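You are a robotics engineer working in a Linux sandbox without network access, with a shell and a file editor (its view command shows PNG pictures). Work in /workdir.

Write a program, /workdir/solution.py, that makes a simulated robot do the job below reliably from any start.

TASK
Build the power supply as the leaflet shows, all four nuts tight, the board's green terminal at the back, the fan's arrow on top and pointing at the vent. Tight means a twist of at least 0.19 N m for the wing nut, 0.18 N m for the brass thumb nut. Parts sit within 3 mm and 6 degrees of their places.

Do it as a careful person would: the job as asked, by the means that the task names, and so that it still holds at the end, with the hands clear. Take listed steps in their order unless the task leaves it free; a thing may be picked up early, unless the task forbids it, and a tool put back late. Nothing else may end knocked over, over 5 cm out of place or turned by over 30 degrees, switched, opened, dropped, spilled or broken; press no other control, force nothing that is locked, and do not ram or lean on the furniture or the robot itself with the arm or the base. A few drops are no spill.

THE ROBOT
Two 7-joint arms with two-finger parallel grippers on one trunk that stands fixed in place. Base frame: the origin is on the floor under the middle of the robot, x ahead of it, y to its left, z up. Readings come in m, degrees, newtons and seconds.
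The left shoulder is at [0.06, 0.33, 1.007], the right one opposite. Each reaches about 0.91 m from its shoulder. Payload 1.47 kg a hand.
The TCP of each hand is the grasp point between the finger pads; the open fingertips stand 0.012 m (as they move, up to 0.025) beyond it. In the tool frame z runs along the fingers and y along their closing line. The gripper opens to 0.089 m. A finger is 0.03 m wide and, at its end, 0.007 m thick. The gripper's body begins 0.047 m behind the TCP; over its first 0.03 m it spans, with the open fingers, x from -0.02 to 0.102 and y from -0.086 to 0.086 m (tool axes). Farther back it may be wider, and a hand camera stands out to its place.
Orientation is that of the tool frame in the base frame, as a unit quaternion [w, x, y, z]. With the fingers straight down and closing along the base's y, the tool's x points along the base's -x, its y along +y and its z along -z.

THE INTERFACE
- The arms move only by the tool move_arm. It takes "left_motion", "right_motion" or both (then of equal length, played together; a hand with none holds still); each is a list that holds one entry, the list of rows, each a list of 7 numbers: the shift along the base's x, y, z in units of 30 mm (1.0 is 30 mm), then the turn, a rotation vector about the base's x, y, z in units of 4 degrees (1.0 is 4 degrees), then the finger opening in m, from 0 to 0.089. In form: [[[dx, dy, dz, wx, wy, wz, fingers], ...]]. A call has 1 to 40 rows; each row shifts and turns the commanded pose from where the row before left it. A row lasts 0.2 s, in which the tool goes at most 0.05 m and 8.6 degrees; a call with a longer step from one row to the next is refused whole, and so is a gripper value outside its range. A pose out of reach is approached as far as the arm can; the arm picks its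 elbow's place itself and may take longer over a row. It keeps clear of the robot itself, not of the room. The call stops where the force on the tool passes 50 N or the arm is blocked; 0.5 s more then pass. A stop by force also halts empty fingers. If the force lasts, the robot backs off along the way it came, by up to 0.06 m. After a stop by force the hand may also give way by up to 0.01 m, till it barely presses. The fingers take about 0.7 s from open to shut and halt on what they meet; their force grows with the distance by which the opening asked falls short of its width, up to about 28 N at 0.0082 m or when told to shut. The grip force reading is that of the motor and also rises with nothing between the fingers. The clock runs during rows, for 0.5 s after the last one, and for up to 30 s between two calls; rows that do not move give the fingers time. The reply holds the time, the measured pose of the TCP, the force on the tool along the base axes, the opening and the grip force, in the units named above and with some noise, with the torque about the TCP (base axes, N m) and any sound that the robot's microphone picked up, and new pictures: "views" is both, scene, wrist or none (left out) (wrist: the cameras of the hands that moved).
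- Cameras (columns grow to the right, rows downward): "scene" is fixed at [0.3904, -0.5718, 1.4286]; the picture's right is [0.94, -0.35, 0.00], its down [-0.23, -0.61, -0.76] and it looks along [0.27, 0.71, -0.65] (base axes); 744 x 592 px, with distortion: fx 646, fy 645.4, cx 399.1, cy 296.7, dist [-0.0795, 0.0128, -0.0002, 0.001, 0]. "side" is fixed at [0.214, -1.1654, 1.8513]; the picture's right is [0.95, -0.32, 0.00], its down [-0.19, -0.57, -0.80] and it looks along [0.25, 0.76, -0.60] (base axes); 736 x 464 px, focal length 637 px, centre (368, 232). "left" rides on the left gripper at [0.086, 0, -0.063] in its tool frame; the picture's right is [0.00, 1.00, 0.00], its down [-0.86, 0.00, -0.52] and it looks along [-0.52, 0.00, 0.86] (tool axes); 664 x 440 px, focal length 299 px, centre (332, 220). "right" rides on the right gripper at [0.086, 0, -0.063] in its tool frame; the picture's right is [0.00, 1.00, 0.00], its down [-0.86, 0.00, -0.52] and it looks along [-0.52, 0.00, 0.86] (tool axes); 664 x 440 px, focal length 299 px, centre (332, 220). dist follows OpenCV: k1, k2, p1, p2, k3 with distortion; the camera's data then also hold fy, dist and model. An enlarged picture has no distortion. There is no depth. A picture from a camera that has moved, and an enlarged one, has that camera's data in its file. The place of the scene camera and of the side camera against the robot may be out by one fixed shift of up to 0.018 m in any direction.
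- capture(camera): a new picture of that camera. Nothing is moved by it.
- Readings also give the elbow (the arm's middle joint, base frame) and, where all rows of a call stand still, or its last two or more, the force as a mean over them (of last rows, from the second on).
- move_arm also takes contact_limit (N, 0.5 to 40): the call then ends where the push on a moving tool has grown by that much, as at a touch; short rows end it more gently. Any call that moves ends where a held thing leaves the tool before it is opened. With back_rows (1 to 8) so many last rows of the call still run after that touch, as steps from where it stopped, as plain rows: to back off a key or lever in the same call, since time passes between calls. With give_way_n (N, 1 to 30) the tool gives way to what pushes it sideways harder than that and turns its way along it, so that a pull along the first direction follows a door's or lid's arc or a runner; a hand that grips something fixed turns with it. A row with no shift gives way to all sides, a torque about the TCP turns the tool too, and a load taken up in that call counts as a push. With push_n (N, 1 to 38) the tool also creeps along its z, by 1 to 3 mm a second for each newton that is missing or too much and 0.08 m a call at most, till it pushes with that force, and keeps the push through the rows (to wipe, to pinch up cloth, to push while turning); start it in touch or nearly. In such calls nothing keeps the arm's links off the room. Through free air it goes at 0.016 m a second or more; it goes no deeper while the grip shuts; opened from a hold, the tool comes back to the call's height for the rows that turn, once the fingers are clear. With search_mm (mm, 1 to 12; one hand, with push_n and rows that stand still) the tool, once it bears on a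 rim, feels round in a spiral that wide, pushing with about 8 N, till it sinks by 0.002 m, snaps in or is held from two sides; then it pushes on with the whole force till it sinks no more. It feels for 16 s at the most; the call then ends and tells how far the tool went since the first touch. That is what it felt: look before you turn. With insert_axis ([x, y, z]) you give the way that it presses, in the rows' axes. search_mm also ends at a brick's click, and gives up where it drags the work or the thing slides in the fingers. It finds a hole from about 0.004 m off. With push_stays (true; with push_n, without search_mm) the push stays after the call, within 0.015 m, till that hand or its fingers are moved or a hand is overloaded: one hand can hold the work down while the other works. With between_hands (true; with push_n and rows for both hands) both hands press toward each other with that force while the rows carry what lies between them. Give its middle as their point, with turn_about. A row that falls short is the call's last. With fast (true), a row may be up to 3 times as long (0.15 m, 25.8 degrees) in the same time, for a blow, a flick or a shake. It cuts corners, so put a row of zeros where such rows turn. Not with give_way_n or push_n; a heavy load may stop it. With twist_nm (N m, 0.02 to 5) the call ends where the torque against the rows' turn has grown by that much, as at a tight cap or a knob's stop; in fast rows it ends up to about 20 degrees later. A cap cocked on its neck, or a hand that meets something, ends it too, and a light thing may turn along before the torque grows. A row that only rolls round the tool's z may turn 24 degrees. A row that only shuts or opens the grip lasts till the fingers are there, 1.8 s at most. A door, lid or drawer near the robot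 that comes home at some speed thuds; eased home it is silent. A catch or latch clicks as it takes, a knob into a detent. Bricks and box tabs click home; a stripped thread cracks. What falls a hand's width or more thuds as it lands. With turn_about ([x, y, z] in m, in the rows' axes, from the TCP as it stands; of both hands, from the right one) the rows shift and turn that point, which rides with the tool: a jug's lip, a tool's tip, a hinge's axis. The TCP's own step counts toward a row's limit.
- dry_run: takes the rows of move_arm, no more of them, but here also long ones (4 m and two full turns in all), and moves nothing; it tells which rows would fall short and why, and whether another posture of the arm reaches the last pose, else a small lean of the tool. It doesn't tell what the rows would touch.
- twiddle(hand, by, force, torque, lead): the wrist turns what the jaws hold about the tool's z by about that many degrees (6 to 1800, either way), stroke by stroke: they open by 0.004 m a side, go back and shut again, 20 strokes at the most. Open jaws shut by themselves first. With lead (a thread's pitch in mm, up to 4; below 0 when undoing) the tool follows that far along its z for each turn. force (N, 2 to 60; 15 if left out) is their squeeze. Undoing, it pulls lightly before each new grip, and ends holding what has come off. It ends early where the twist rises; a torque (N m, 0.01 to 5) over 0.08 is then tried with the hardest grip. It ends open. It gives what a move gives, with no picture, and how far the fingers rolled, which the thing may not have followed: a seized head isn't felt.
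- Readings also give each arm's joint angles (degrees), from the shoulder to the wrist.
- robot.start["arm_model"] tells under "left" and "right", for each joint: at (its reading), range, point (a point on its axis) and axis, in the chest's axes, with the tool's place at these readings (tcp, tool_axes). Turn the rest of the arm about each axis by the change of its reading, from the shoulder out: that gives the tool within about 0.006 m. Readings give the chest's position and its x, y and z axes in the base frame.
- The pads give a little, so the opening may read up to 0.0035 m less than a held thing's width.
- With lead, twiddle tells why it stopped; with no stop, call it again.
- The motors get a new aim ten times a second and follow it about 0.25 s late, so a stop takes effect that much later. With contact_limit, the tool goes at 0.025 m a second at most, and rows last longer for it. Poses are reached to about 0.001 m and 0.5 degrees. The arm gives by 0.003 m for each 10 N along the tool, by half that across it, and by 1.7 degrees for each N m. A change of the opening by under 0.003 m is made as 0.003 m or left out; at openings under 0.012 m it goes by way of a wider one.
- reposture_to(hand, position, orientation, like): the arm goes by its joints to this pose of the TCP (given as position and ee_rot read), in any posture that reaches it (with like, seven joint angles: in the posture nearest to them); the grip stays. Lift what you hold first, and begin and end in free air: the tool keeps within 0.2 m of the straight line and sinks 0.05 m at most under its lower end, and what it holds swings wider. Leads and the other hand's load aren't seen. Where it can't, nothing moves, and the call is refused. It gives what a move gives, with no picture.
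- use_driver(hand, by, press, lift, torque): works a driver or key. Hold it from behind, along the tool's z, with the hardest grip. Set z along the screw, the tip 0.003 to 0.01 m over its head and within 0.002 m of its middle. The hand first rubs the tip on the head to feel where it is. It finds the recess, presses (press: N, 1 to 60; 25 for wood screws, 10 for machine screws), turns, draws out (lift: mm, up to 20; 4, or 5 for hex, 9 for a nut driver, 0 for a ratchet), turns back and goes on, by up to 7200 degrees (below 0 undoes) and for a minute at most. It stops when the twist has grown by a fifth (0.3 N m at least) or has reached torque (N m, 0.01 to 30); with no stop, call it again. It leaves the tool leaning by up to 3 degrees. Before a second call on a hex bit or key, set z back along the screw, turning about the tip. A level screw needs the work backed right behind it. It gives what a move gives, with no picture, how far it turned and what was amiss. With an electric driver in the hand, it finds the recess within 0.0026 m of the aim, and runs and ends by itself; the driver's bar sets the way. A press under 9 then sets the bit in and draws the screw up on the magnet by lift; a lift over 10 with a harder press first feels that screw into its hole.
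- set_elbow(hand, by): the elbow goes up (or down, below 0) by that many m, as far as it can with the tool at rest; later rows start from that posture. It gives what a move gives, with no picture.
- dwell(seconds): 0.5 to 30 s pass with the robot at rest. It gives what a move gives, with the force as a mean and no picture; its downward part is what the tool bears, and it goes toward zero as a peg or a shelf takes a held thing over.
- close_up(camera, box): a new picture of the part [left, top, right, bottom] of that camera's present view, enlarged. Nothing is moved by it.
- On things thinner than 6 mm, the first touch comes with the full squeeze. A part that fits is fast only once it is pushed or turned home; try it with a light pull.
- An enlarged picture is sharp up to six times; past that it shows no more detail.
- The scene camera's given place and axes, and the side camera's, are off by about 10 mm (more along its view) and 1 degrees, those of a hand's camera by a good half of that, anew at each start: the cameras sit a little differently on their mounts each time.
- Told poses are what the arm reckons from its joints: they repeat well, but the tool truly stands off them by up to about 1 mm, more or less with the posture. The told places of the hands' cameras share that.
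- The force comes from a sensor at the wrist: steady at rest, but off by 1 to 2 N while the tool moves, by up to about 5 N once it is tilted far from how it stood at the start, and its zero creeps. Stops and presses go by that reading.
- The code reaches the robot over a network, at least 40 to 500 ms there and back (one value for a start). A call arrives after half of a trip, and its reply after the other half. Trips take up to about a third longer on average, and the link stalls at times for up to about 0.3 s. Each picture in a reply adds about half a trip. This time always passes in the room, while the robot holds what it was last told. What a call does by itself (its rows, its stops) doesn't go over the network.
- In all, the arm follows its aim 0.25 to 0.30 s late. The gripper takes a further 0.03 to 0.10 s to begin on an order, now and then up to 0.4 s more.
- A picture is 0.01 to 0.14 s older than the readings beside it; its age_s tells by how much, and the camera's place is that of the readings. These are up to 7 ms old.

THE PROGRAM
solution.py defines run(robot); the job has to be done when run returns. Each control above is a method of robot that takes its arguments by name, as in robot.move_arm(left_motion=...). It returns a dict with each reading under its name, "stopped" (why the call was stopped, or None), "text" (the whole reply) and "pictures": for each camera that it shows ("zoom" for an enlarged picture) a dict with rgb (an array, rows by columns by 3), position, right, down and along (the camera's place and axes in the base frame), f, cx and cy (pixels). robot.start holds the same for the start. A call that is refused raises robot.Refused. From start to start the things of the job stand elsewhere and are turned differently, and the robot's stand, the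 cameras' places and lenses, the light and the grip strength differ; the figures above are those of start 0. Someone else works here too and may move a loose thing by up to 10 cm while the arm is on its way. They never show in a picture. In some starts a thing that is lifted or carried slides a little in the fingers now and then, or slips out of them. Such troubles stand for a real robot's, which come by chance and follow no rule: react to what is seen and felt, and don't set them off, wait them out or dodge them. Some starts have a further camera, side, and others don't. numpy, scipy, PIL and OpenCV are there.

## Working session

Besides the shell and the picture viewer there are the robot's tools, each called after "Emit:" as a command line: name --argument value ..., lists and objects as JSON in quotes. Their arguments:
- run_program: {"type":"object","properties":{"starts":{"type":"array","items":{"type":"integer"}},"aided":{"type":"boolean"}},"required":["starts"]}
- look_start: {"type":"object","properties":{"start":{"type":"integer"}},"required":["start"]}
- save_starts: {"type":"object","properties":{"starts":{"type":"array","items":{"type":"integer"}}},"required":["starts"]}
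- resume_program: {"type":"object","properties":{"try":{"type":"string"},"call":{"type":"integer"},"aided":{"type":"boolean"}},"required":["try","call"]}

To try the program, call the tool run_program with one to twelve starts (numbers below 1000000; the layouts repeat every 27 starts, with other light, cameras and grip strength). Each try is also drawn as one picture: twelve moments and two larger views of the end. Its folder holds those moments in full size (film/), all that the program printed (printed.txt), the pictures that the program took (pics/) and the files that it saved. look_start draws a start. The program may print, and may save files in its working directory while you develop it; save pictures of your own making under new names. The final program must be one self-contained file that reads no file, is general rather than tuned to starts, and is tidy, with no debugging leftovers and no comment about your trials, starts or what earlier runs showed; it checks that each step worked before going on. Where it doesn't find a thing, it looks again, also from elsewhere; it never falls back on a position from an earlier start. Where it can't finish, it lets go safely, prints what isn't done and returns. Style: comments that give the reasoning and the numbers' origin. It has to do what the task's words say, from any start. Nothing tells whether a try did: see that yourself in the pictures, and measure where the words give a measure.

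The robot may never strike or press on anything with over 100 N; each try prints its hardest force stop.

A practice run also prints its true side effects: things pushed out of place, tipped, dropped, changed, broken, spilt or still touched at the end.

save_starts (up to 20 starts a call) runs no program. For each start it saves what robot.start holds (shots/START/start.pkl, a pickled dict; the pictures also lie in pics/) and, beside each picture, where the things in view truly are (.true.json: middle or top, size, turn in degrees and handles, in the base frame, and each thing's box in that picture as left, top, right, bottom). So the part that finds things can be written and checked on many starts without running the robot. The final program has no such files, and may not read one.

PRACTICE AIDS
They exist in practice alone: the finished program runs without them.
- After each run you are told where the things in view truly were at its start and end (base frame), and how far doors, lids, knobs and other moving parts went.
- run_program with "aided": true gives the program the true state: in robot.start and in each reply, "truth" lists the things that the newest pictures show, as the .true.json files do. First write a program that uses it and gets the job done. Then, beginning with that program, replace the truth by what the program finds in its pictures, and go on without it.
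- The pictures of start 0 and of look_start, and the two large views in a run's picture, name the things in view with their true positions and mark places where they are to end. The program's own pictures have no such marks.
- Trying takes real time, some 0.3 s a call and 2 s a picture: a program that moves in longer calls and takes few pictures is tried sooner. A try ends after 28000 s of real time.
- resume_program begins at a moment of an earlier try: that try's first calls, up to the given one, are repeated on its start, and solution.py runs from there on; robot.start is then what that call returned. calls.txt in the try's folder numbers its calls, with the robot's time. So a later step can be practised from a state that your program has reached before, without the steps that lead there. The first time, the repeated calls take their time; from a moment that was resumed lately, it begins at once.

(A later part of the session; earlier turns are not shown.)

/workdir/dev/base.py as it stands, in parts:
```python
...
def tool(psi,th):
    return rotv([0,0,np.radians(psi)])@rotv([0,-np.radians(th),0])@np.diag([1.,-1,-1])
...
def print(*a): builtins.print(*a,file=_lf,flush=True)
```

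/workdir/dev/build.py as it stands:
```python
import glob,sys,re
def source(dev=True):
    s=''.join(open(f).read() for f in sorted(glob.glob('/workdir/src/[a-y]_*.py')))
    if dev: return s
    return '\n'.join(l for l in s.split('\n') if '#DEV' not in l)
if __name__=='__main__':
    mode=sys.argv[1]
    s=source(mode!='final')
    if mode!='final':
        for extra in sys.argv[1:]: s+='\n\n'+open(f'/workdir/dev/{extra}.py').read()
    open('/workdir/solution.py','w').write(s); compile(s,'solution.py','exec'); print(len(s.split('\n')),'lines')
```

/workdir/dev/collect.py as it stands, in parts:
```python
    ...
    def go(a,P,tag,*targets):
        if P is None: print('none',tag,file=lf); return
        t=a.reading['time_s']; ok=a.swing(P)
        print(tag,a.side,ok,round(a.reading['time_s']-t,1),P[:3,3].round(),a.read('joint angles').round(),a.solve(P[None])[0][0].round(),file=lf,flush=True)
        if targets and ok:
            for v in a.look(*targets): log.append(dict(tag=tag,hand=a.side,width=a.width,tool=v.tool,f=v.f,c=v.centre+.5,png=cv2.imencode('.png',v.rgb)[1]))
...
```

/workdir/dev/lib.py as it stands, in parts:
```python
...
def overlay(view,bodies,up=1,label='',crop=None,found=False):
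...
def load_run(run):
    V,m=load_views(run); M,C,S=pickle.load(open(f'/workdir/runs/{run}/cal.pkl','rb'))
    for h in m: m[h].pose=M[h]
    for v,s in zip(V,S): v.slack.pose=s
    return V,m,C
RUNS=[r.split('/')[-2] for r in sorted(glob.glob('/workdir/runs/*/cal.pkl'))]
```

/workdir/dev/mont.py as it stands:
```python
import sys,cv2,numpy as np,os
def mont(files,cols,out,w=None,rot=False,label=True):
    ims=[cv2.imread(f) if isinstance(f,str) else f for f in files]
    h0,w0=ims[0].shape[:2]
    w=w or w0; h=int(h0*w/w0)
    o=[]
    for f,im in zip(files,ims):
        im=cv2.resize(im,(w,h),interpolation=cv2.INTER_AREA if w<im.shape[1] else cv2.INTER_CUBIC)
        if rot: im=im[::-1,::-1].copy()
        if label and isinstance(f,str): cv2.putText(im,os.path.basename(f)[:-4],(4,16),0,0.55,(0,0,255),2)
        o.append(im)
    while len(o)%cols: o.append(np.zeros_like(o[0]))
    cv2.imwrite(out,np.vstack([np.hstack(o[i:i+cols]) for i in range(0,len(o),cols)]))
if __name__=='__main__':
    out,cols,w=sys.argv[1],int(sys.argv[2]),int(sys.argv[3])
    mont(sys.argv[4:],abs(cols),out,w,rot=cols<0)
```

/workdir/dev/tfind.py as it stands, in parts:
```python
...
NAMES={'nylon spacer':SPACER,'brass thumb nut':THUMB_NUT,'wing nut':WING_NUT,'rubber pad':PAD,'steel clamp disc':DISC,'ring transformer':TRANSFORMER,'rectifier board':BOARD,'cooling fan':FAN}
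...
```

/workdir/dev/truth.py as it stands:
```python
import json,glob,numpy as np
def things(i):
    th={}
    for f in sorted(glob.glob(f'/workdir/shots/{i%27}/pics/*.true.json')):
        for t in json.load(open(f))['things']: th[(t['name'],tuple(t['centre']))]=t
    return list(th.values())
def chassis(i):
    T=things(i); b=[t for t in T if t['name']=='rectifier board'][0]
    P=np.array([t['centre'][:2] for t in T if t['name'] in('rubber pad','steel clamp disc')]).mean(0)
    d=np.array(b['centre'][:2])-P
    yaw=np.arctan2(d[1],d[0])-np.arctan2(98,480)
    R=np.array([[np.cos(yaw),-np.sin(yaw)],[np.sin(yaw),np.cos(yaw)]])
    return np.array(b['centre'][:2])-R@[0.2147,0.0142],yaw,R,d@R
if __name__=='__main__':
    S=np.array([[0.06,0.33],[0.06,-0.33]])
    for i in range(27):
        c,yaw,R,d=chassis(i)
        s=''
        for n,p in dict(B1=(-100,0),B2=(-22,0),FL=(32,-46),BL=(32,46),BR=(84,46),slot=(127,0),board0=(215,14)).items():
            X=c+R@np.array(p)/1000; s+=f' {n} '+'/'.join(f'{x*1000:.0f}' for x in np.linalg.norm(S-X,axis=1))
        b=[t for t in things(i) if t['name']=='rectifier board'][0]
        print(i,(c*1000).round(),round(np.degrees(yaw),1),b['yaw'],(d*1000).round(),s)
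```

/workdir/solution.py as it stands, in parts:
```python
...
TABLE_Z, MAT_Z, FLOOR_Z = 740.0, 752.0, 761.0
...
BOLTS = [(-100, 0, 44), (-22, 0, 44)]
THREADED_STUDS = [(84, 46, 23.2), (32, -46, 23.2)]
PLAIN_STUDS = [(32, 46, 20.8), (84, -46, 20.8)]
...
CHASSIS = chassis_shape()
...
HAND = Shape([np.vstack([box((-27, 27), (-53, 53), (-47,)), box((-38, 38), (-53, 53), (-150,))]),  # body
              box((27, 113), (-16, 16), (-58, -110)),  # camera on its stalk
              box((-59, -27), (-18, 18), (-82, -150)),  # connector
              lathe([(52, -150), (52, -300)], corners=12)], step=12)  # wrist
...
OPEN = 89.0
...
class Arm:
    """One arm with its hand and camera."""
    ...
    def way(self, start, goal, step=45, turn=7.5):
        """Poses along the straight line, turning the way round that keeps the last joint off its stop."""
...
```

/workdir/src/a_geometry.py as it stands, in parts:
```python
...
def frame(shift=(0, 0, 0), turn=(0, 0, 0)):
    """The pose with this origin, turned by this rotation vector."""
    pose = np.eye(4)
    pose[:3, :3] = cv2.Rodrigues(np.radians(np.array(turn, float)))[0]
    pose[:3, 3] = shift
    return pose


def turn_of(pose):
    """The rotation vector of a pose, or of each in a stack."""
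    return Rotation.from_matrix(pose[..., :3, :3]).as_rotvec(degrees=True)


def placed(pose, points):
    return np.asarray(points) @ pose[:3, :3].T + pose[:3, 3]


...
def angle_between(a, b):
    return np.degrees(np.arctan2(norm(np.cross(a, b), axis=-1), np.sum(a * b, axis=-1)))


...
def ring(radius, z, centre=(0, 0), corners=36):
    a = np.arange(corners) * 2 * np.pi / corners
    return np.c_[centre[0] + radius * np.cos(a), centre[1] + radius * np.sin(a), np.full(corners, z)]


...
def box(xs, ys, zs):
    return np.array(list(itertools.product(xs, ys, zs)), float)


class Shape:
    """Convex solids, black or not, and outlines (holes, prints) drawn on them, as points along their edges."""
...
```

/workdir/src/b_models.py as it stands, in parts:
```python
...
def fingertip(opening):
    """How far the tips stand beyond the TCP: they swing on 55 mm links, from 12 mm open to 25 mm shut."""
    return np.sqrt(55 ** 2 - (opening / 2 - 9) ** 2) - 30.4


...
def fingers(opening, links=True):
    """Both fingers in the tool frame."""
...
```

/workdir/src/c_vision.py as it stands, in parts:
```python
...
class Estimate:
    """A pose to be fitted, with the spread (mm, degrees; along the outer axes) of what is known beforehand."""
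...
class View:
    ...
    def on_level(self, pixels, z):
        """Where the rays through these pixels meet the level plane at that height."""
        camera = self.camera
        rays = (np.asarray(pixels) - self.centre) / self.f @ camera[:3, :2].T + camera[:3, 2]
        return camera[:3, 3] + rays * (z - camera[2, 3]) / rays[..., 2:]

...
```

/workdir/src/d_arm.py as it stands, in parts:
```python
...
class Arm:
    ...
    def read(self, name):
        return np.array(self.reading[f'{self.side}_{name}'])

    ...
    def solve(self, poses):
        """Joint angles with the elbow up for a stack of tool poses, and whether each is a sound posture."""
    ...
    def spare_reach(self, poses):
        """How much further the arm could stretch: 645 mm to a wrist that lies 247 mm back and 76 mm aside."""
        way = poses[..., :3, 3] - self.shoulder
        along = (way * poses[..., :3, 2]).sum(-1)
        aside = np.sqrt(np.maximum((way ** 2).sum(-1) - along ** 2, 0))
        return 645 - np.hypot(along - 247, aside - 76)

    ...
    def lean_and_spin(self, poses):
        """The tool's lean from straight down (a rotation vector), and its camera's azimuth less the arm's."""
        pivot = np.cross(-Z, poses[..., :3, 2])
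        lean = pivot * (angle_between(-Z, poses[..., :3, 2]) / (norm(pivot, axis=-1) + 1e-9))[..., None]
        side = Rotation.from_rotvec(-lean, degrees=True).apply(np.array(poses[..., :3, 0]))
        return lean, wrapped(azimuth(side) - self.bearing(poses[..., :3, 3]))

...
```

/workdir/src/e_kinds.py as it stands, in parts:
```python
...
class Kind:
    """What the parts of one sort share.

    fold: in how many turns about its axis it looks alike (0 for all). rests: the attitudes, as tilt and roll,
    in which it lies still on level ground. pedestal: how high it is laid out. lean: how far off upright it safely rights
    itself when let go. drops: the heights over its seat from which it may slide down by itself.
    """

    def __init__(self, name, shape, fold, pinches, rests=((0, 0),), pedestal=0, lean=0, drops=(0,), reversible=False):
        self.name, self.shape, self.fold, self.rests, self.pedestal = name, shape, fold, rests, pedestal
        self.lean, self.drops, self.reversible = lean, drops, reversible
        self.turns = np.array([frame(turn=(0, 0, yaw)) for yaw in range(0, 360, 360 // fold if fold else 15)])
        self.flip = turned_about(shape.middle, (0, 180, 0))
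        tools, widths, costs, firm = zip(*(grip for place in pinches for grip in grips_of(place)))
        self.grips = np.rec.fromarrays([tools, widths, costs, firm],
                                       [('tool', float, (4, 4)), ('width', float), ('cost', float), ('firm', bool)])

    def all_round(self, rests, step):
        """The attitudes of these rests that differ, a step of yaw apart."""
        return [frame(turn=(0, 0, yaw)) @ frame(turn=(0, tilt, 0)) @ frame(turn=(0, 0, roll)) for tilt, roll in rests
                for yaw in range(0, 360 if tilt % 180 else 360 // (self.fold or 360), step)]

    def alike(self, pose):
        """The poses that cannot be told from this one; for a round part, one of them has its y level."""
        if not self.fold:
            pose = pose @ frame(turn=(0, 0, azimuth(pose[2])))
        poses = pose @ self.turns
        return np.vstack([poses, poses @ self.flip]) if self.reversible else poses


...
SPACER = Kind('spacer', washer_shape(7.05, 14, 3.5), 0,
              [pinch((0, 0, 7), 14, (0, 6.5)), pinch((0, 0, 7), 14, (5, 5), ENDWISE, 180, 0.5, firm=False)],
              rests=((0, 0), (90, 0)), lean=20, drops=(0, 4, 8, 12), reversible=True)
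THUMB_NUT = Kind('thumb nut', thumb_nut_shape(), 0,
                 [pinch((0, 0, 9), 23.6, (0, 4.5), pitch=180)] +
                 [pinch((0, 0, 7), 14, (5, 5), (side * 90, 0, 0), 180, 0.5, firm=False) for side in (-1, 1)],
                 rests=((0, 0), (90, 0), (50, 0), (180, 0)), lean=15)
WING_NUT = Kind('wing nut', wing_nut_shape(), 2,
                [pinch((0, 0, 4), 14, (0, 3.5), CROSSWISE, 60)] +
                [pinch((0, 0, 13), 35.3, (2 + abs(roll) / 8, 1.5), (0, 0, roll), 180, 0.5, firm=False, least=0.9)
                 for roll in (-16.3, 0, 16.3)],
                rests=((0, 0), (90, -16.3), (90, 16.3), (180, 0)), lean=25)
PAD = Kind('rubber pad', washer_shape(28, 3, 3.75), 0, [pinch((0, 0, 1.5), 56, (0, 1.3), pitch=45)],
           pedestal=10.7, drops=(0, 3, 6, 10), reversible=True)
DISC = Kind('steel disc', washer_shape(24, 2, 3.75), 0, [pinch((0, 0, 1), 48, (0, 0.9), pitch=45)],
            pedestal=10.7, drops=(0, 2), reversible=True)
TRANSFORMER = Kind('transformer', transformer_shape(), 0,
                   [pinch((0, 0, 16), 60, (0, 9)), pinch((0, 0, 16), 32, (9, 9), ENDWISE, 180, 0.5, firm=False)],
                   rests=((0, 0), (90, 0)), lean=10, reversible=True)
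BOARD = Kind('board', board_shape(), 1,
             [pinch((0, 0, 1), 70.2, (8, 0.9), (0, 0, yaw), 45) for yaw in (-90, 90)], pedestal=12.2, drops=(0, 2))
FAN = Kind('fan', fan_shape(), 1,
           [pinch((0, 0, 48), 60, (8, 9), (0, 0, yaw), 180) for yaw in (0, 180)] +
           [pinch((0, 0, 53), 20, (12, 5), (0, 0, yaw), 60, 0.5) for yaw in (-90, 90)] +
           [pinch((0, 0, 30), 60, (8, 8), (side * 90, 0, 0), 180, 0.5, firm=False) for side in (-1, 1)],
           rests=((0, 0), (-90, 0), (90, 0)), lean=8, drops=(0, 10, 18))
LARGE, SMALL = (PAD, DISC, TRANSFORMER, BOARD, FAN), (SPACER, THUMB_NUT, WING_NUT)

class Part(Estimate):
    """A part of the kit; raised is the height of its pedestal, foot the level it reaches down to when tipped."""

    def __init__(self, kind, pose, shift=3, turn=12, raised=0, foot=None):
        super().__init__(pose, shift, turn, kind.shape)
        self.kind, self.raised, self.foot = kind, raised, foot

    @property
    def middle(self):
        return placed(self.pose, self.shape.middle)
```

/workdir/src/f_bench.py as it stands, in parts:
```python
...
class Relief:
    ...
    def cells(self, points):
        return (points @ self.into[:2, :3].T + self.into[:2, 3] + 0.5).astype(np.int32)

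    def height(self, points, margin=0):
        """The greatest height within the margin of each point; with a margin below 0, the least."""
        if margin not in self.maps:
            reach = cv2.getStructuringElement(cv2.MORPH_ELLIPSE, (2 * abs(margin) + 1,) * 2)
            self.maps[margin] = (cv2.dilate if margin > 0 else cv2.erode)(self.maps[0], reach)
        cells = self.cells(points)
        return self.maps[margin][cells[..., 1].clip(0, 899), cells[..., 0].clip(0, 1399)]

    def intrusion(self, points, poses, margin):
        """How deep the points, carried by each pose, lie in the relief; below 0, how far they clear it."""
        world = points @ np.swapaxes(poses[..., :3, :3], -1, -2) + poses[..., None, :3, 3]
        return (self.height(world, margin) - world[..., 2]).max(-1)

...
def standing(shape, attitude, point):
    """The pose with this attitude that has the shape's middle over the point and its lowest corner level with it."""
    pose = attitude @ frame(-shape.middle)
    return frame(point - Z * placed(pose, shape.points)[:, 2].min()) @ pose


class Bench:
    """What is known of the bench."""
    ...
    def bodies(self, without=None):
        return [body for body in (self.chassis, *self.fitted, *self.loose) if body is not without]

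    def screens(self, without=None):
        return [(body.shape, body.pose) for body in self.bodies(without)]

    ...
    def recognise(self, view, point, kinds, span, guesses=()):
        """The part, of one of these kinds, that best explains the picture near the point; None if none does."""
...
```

```bash
cd /workdir; python - <<'E'
p='src/e_kinds.py'; s=open(p).read()
s=s.replace("""itself when let go. drops: the heights over its seat from which it may slide down by itself.""","""itself when let go. drop: from how high over its seat it may slide down by itself.""")
s=s.replace("lean=0, drops=(0,), reversible=False","lean=0, drop=1, reversible=False").replace("self.lean, self.drops, self.reversible = lean, drops, reversible","self.lean, self.drop, self.reversible = lean, drop, reversible")
for a,b in(("drops=(0, 4, 8, 12)","drop=12"),("drops=(0, 3, 6, 10)","drop=12"),("drops=(0, 2)","drop=3"),("drops=(0, 10, 18)","drop=18")): s=s.replace(a,b)
open(p,'w').write(s)
E
cat > src/g_plan.py <<'E'


# ---------------------------------------------------------------------------
# Planning: which arm takes a part how, and where it must be set down in between.
# ---------------------------------------------------------------------------

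GAP = 5  # between each pad and the part while the fingers pass it
SIGHT = np.array([-0.7, 0, 0.7])  # from the camera to the fingertips, in the tool frame


@functools.cache
def hand_points(width, opening):
    """Points round the space that the fingertips sweep as they shut, and points round the rest of the hand."""
    tip = fingertip(width)
    rim = [(x, 0) for x in np.linspace(-13.3, 13.3, 6)] + [(x, up) for x in (-15.8, 15.8) for up in range(3, 41, 6)]
    rib = [(0, 11)] + [(x, up) for x in (-7.8, 7.8) for up in range(11, 45, 6)]
    layers = np.linspace(width / 2, opening / 2 + 7, 2 + int(opening - width) // 10)
    tips = [(x, y, tip - up) for x, up in rim for y in layers] + [(x, opening / 2 + 14, tip - up) for x, up in rib]
    rest = Shape(HAND.solids + fingers(opening).solids[-2:], step=20).points
    return np.vstack([tips, np.multiply(tips, (1, -1, 1))]), rest[np.unique(rest // 14, True, axis=0)[1]]


def strain(arm, tools, looking=True):
    """How awkward each pose of the tool is; infinite if the arm cannot take it or its camera would see too little."""
    costs = np.full(len(tools), np.inf)
    tilt, slant = np.degrees(np.arccos(np.clip(-tools[:, 2, 2], -1, 1))), np.degrees(abs(tools[:, 2, 1]))
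    oblique = np.degrees(np.arccos(-tools[:, 2, :3] @ SIGHT)) * looking
    spare = arm.spare_reach(tools)
    index = np.flatnonzero((tilt < 72) & (slant < 25) & (oblique < 66) & (spare > 12))
    if len(index):
        spin = arm.lean_and_spin(tools[index])[1]
        # Poses that differ by a few millimetres only are equally sound, so one stands in for them.
        _, first, twin = np.unique(tools[index, :3, :3].round(2), True, True, axis=0)
        sound = arm.solve(tools[index[first]])[1][twin.ravel()] & (abs(spin) < 155)
        total = ((tilt / 45) ** 2 + (slant / 15) ** 2 + (oblique / 55) ** 2 + 10 / spare)[index] + (spin / 150) ** 2
        costs[index[sound]] = total[sound]
    return costs


def lift_needed(relief, tools, width, opening):
    """By how much each pose has to be raised to keep the fingertips just clear, and the hand well clear."""
    tips, rest = hand_points(width, opening)
    return np.concatenate([np.maximum(relief.intrusion(tips, some, 2) + 0.4, relief.intrusion(rest, some, 10) + 4)
                           for some in np.array_split(tools, 1 + len(tools) // 500)])


class Stop:
    """A pose at which a part is taken or left. Fingers that would touch something may stay higher by give."""

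    def __init__(self, kind, pose, relief, give=1.4, taking=False, final=False, cost=0.0):
        self.kind, self.pose, self.relief, self.give = kind, pose, relief, give
        self.taking, self.final, self.cost = taking, final, cost

    def table(self, arm, grips):
        """For each grip: its cost here, and the pose of the part (of those that are alike) that gives that cost."""
        alike = self.kind.alike(self.pose)
        tools = (alike[:, None] @ grips.tool).reshape(-1, 4, 4)
        costs, lifts = strain(arm, tools, self.taking or self.final), np.zeros(len(tools))
        widths = np.tile(grips.width.round(), len(alike))
        for width in np.unique(widths[np.isfinite(costs)]):
            some = np.isfinite(costs) & (widths == width)
            lifts[some] = lift_needed(self.relief, tools[some], width, min(width + 2 * GAP, OPEN))
        costs += np.where(lifts > self.give, np.inf, np.maximum(lifts + 1, 0) * (0.5 if self.taking else 0.15))
        costs, lifts = costs.reshape(len(alike), -1), lifts.reshape(len(alike), -1)
        best, each = costs.argmin(0), np.arange(len(grips))
        poses = alike[best]
        poses[:, 2, 3] += np.maximum(lifts[best, each], 0)
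        return np.where(grips.firm | (not self.final), costs[best, each] + self.cost, np.inf), poses


def best_move(arms, sources, targets, extra=lambda stop: 0):
    """The cheapest way to take a part at one of the sources and leave it at one of the targets."""
    best = SimpleNamespace(cost=np.inf)
    # The side with fewer stops goes first, since it rules out most grips for the other.
    few, many = sorted((sources, targets), key=len)
    for arm, one in itertools.product(arms, few):
        costs, poses = one.table(arm, one.kind.grips)
        costs += one.kind.grips.cost + extra(one)
        for other in sorted(many, key=extra):
            index = np.flatnonzero(costs + extra(other) < best.cost)
            if len(index):
                grips = one.kind.grips[index]
                totals, other_poses = other.table(arm, grips)
                totals += costs[index] + extra(other)
                if totals[i := totals.argmin()] < best.cost:
                    source, target, pose = (one, other, poses[index[i]]) if one.taking else (other, one, other_poses[i])
                    best = SimpleNamespace(cost=totals[i], arm=arm, grip=grips[i], tool=pose @ grips.tool[i],
                                           source=source, target=target)
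    return best


def free_spots(bench, relief, arms):
    """Places on the mat with room round them, those within easy reach of both arms first."""
    spots = placed(bench.chassis.pose, box(range(-360, 361, 15), range(-170, 81, 15), (MAT_Z - FLOOR_Z,)))
    room = cv2.distanceTransform(np.uint8(relief.maps[0] < MAT_Z + 2), cv2.DIST_L2, 3)[*relief.cells(spots).T[::-1]]
    merit = np.minimum(room, 80) - 0.1 * np.max([norm(spots - arm.shoulder, axis=1) for arm in arms], axis=0)
    merit[room < 40] = -np.inf
    while np.isfinite(merit.max()):
        yield (spot := spots[merit.argmax()])
        merit[norm(spots - spot, axis=1) < 150] = -np.inf


def resting_stops(kind, spot, relief, rests):
    """For each way to lie at the spot: the stop for taking the part there, and those for leaving it so."""
    ways = {}
    for attitude in kind.all_round(rests, 30):
        upright = attitude[2, 2] > 0.99
        leans = [frame(turn=(0, lean, 0)) for lean in {0, kind.lean * upright, -kind.lean * upright}]
        if upright and not kind.fold:
            leans = [np.eye(4)] + [turn @ frame(turn=(0, kind.lean, 0)) for turn in kind.turns[::2]] * (kind.lean > 0)
        taken = Stop(kind, standing(kind.shape, attitude, spot), relief, taking=True)
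        ways[taken] = [Stop(kind, standing(kind.shape, attitude @ lean, spot), relief, 3, cost=norm(turn_of(lean)) / 25)
                       for lean in leans]
    return ways


def plan(bench, arms, part, seat):
    """The next move that brings the part toward its seat, with the cost of the whole way."""
    kind, relief = part.kind, bench.relief(bench.bodies(without=part))
    source, goal = Stop(kind, part.pose, relief, taking=True), Stop(kind, seat, relief, kind.drop, final=True)
    best = best_move(arms, [source], [goal])
    # Setting a part down and taking it anew is worth it only in place of a very awkward move.
    for spot in itertools.islice(free_spots(bench, relief, arms), 3 * (best.cost > 11)):
        onward = [goal]
        remaining = {goal: 0}
        for rests in (kind.rests[:1], kind.rests):
            for taken, left in resting_stops(kind, spot, relief, rests).items():
                cost = best_move(arms, [taken], onward, lambda stop: remaining.get(stop, 0)).cost
                remaining.update({stop: cost + 2 for stop in left if np.isfinite(cost)})
            onward = list(remaining)
            best = min(best, best_move(arms, [source], onward, lambda stop: remaining.get(stop, 0)),
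                       key=lambda move: move.cost)
            if np.isfinite(best.cost):
                return best
    return best
E
cat >> src/f_bench.py <<'E'

    def add(self, part):
        self.loose.append(part)
        if part.raised:
            # The pedestal stays behind as an obstacle. It is hidden under the part, so a little smaller.
            plate = part.shape.solids[0] * (0.8, 0.8, 0)
            self.pedestals.append(placed(part.pose, np.vstack([plate, plate - part.raised * Z])))
E
python - <<'E'
p='/workdir/src/e_kinds.py'; s=open(p).read()
s=s.replace('''

class Part(Estimate):''','''
# The leaflet's steps, with the seats in the chassis frame. Their heights add up the parts beneath.
STEPS = [(SPACER, [(x, y, 0) for x, y, _ in THREADED_STUDS + PLAIN_STUDS]), (BOARD, [(58, 0, 14)]),
         (THUMB_NUT, [(x, y, 16) for x, y, _ in THREADED_STUDS]),
         *((kind, [(x, y, z) for x, y, _ in BOLTS])
           for kind, z in ((PAD, 0), (TRANSFORMER, 3), (DISC, 35.2), (WING_NUT, 37.2))),
         (FAN, [(127.5, 0, 0)])]


class Part(Estimate):''')
open(p,'w').write(s)
E
python - <<'E'
import sys; sys.path.insert(0,'/workdir/dev')
import truth,json
for i,n in((0,'wing nut'),(0,'cooling fan'),(3,'cooling fan'),(3,'wing nut'),(0,'ring transformer'),(1,'brass thumb nut'),(7,'nylon spacer'),(10,'cooling fan'),(23,'cooling fan'),(26,'cooling fan')):
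    for t in truth.things(i):
        if t['name']==n and t['tilt']: print(i,{k:v for k,v in t.items() if k not in('box',)})
E
```

```text
0 {'name': 'wing nut', 'centre': [0.534, 0.21, 0.759], 'size': [0.036, 0.014, 0.018], 'yaw': -118.0, 'tilt': 90, 'foot_top_z': [0.747, 0.771]}
0 {'name': 'wing nut', 'centre': [0.593, 0.101, 0.759], 'size': [0.036, 0.014, 0.018], 'yaw': -81.0, 'tilt': 90, 'foot_top_z': [0.747, 0.771]}
0 {'name': 'cooling fan', 'centre': [0.852, -0.191, 0.777], 'size': [0.02, 0.06, 0.06], 'yaw': 79.0, 'tilt': 14, 'foot_top_z': [0.74, 0.814]}
3 {'name': 'cooling fan', 'centre': [0.867, -0.195, 0.75], 'size': [0.02, 0.06, 0.06], 'yaw': -101.0, 'tilt': 90, 'foot_top_z': [0.74, 0.76]}
3 {'name': 'wing nut', 'centre': [0.503, 0.193, 0.749], 'size': [0.036, 0.014, 0.018], 'yaw': -176.0, 'tilt': 76, 'foot_top_z': [0.732, 0.765]}
3 {'name': 'wing nut', 'centre': [0.602, 0.168, 0.759], 'size': [0.036, 0.014, 0.018], 'yaw': 83.0, 'tilt': 90, 'foot_top_z': [0.752, 0.766]}
0 {'name': 'ring transformer', 'centre': [0.782, 0.483, 0.765], 'size': [0.06, 0.06, 0.032], 'yaw': -32.0, 'tilt': 19, 'foot_top_z': [0.736, 0.793]}
1 {'name': 'brass thumb nut', 'centre': [0.48, -0.181, 0.752], 'size': [0.024, 0.024, 0.014], 'yaw': 88.0, 'tilt': 90, 'foot_top_z': [0.737, 0.766]}
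1 {'name': 'brass thumb nut', 'centre': [0.472, -0.254, 0.752], 'size': [0.024, 0.024, 0.014], 'yaw': -96.0, 'tilt': 90, 'foot_top_z': [0.737, 0.766]}
7 {'name': 'nylon spacer', 'centre': [0.796, 0.126, 0.746], 'size': [0.014, 0.014, 0.014], 'yaw': 113.0, 'tilt': 90, 'foot_top_z': [0.737, 0.756]}
10 {'name': 'cooling fan', 'centre': [0.652, -0.358, 0.75], 'size': [0.02, 0.06, 0.06], 'yaw': 104.0, 'tilt': 90, 'foot_top_z': [0.74, 0.76]}
23 {'name': 'cooling fan', 'centre': [0.729, -0.366, 0.75], 'size': [0.02, 0.06, 0.06], 'yaw': 145.0, 'tilt': 90, 'foot_top_z': [0.74, 0.76]}
26 {'name': 'cooling fan', 'centre': [0.72, -0.361, 0.779], 'size': [0.02, 0.06, 0.06], 'yaw': 99.0, 'tilt': 19, 'foot_top_z': [0.74, 0.817]}
```

```bash
cd /workdir; cat > dev/tplan.py <<'E'
import sys; sys.path.insert(0,'/workdir/dev')
from lib import *
import truth
from tfind import NAMES
def world(i,seed=0):
    rng=np.random.default_rng(i+100*seed)
    class R: start=pickle.load(open(f'/workdir/shots/{i}/start.pkl','rb'))
    arms=[Arm(R,'right'),Arm(R,'left')]; c,yaw,_,_=truth.chassis(i); C=frame((*(c*1000),761),(0,0,np.degrees(yaw)))
    B=Bench(Estimate(C,0,0,CHASSIS)); g=B.relief([])
    for t in truth.things(i):
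        k=NAMES[t['name']]; p=np.array(t['centre'])*1000; tl=t['tilt']%180; y=rng.uniform(0,360)
        if k is BOARD: A=frame(turn=(0,0,np.degrees(yaw)))
        elif k is WING_NUT: A=frame(turn=(0,0,y))@frame(turn=(0,tl,0))@frame(turn=(0,0,16.3))
        elif 0<tl<30:
            r=ring(40,0); h=g.height(p+r); ax=np.cross((h-h.mean())@r,Z); A=frame(turn=ax/norm(ax)*tl)@frame(turn=(0,0,t['yaw']))
        else: A=frame(turn=(0,0,t['yaw'] if k is FAN and not tl else y))@frame(turn=(0,tl,0))
        P=Part(k,frame(p)@A@frame(-k.shape.middle),raised=k.pedestal); P.pose=frame((0,0,-g.gap(P)))@P.pose
        if k is BOARD: P.pose=C@frame((214.7,14.2,3.5))
        B.add(P)
    return arms,B
def tilt(T): return round(90-angle_between(-Z,T[:3,0]))
if __name__=='__main__':
  for i in map(int,sys.argv[1:]):
    arms,B=world(i); out=f'{i}:'; t0=time.process_time()
    for k,seats in STEPS:
        for s in seats:
            seat=B.chassis.pose@frame(s); part=min((p for p in B.loose if p.kind is k),key=lambda p:norm(p.middle-seat[:3,3])); o=''
            for n in range(4):
                m=plan(B,arms,part,seat)
                if not np.isfinite(m.cost): o+='FAIL'; break
                c,ps=m.target.table(m.arm,np.rec.array([m.grip],dtype=k.grips.dtype))
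                o+=f"{m.arm.side[0]}{m.cost:.0f}({-tilt(m.tool)},{-tilt(ps[0]@m.grip.tool)})"
                if m.target.final: break
                P=m.target.pose
                if P[2,2]>.8: P=standing(k.shape,frame(turn=np.cross(P[:3,2],Z)/(norm(np.cross(P[:3,2],Z))+1e-9)*angle_between(P[:3,2],Z))@frame(turn=turn_of(P)),np.r_[placed(P,k.shape.middle)[:2],MAT_Z])
                part.pose=P
            if n or m.cost>6: out+=f' {k.name[:3]} {o}'
            B.loose.remove(part); part.pose=seat; B.fitted.append(part)
    print(out,f'[{time.process_time()-t0:.0f}s]',flush=True)
E
python dev/tplan.py 0 1 2 3 > /tmp/o1 2>&1 & python dev/tplan.py 5 7 8 10 > /tmp/o2 2>&1; wait; cat /tmp/o1 /tmp/o2
```

```text
Traceback (most recent call last):
  File "/workdir/dev/tplan.py", line 31, in <module>
    c,ps=m.target.table(m.arm,np.rec.array([m.grip],dtype=k.grips.dtype))
                              ~~~~~~~~~~~~^^^^^^^^^^^^^^^^^^^^^^^^^^^^^^
ValueError: mismatch between the number of fields and the number of arrays
Traceback (most recent call last):
  File "/workdir/dev/tplan.py", line 31, in <module>
    c,ps=m.target.table(m.arm,np.rec.array([m.grip],dtype=k.grips.dtype))
                              ~~~~~~~~~~~~^^^^^^^^^^^^^^^^^^^^^^^^^^^^^^
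ValueError: mismatch between the number of fields and the number of arrays
```

```bash
cd /workdir; sed -i 's/arm=arm, grip=grips\[i\],/arm=arm, grip=grips[[i]],/' src/g_plan.py; sed -i 's/np.rec.array(\[m.grip\],dtype=k.grips.dtype)/m.grip/; s/ps\[0\]@m.grip.tool)/ps[0]@m.grip.tool[0])/' dev/tplan.py
python dev/tplan.py 0 1 2 3 > /tmp/o1 2>&1 & python dev/tplan.py 5 7 8 10 > /tmp/o2 2>&1; wait; cat /tmp/o1 /tmp/o2
```

```text
0: win l11(0,65)l3(0,0) win l11(45,-21)l3(15,15) fan r7(31,45)r3(15,15) [8s]
1: boa FAIL thu r12(-14,60)r2(15,15) thu l8(60,-15)r2(15,15) win r10(45,-21)l3(15,15) win r10(45,-21)r3(15,15) [14s]
2: win r9(45,-21)l3(0,0) win l10(45,-21)r3(0,0) [8s]
3: win l9(45,-21)l3(0,0) win FAIL fan r9(30,-52)r3(15,15) [47s]
5: win l14(1,15)l10(45,-21)l3(0,0) win FAIL fan r7(15,15)l4(30,30) [60s]
7: spa FAIL spa FAIL thu r8(60,-15)l1(15,15) win l13(0,0)r9(45,-21)l3(0,0) win l10(45,-21)l3(0,0) [109s]
8: win FAIL win l10(45,-21)r3(15,15) [38s]
10: win l9(45,-21)l3(0,0) win FAIL fan r8(45,-37)r2(15,15) [52s]
```

```bash
cd /workdir; cat > /tmp/t.py <<'E'
import sys; sys.path.insert(0,'/workdir/dev')
from tplan import *
for i in range(27):
    arms,B=world(i); out=''
    for p in B.loose:
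        if p.kind in(PAD,DISC): continue
        R=B.relief(B.bodies(p)); s=Stop(p.kind,p.pose,R,taking=True)
        c=[s.table(a,p.kind.grips)[0] for a in arms]
        if not np.isfinite(np.min(c)):
            s.give=100; c2=np.min([s.table(a,p.kind.grips)[1][:,2,3][np.isfinite(s.table(a,p.kind.grips)[0])].min(initial=1e4) for a in arms])-p.pose[2,3]
            out+=f' | {p.kind.name} {placed(inv(B.chassis.pose),p.middle).round()} tilt {angle_between(Z,p.pose[:3,2]):.0f} lift {c2:.1f}'
    if out: print(i,out)
E
python /tmp/t.py; cat > /tmp/t2.py <<'E'
import sys; sys.path.insert(0,'/workdir/dev')
from lib import *
from tfind import NAMES
import truth
ims=[]; res=[]
for run in RUNS:
    if not run.startswith('012'): continue
    i=int(run.split('start')[1]); V,m,C=load_run(run); B=Bench(Estimate(C,0,0,CHASSIS))
    for v in V:
        if v.tag in NAMES:
            k=NAMES[v.tag]; v.screens+=B.screens(); p=v.on_level(v.size/2,752); r=B.recognise(v,p,[k],12 if k in SMALL else 30); b=B.last_trials[0]
            P=inv(C)@b.pose; res.append((i%27,k.name,P))
            ims.append(overlay(v,[b],1,f'{i} {b.share:.2f} t{angle_between(Z,P[:3,2]):.0f} y{placed(P,k.shape.middle)[1]:.0f}',crop=2))
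pickle.dump(res,open('/workdir/dev/hard.pkl','wb')); mont(ims,5,'/tmp/m.png',300)
E
python /tmp/t2.py
```

```text
1  | board [215.  14.  20.] tilt 0 lift 2.7
3  | wing nut [ -83. -212.  -12.] tilt 76 lift 3.0
4  | spacer [ 56. 103.  -2.] tilt 0 lift 5.0 | wing nut [ -58. -110.   -2.] tilt 90 lift 10.2
5  | wing nut [ -34. -212.  -12.] tilt 80 lift 2.6
6  | spacer [ 187. -215.  -14.] tilt 90 lift 2.5
7  | spacer [203. 122. -14.] tilt 90 lift 2.1 | spacer [407.  -7. -14.] tilt 0 lift 1.6
8  | wing nut [-113. -111.   -2.] tilt 90 lift 18.1
9  | wing nut [-112. -208.  -11.] tilt 95 lift 4.8
10  | wing nut [ -45. -211.  -11.] tilt 90 lift 2.9
11  | spacer [212. 118. -14.] tilt 0 lift 6.4
13  | spacer [408.   6. -14.] tilt 0 lift 8.4 | fan [328.  81.  21.] tilt 0 lift 9247.7
15  | board [215.  14.  20.] tilt 0 lift 8.8
16  | spacer [272. 120. -14.] tilt 90 lift 7.0
19  | wing nut [-113. -101.   -2.] tilt 90 lift 16.4
21  | spacer [229. 117. -14.] tilt 0 lift 23.1
24  | spacer [409.  57. -14.] tilt 0 lift 1.6
26  | wing nut [-142. -209.   -9.] tilt 120 lift 3.5
```

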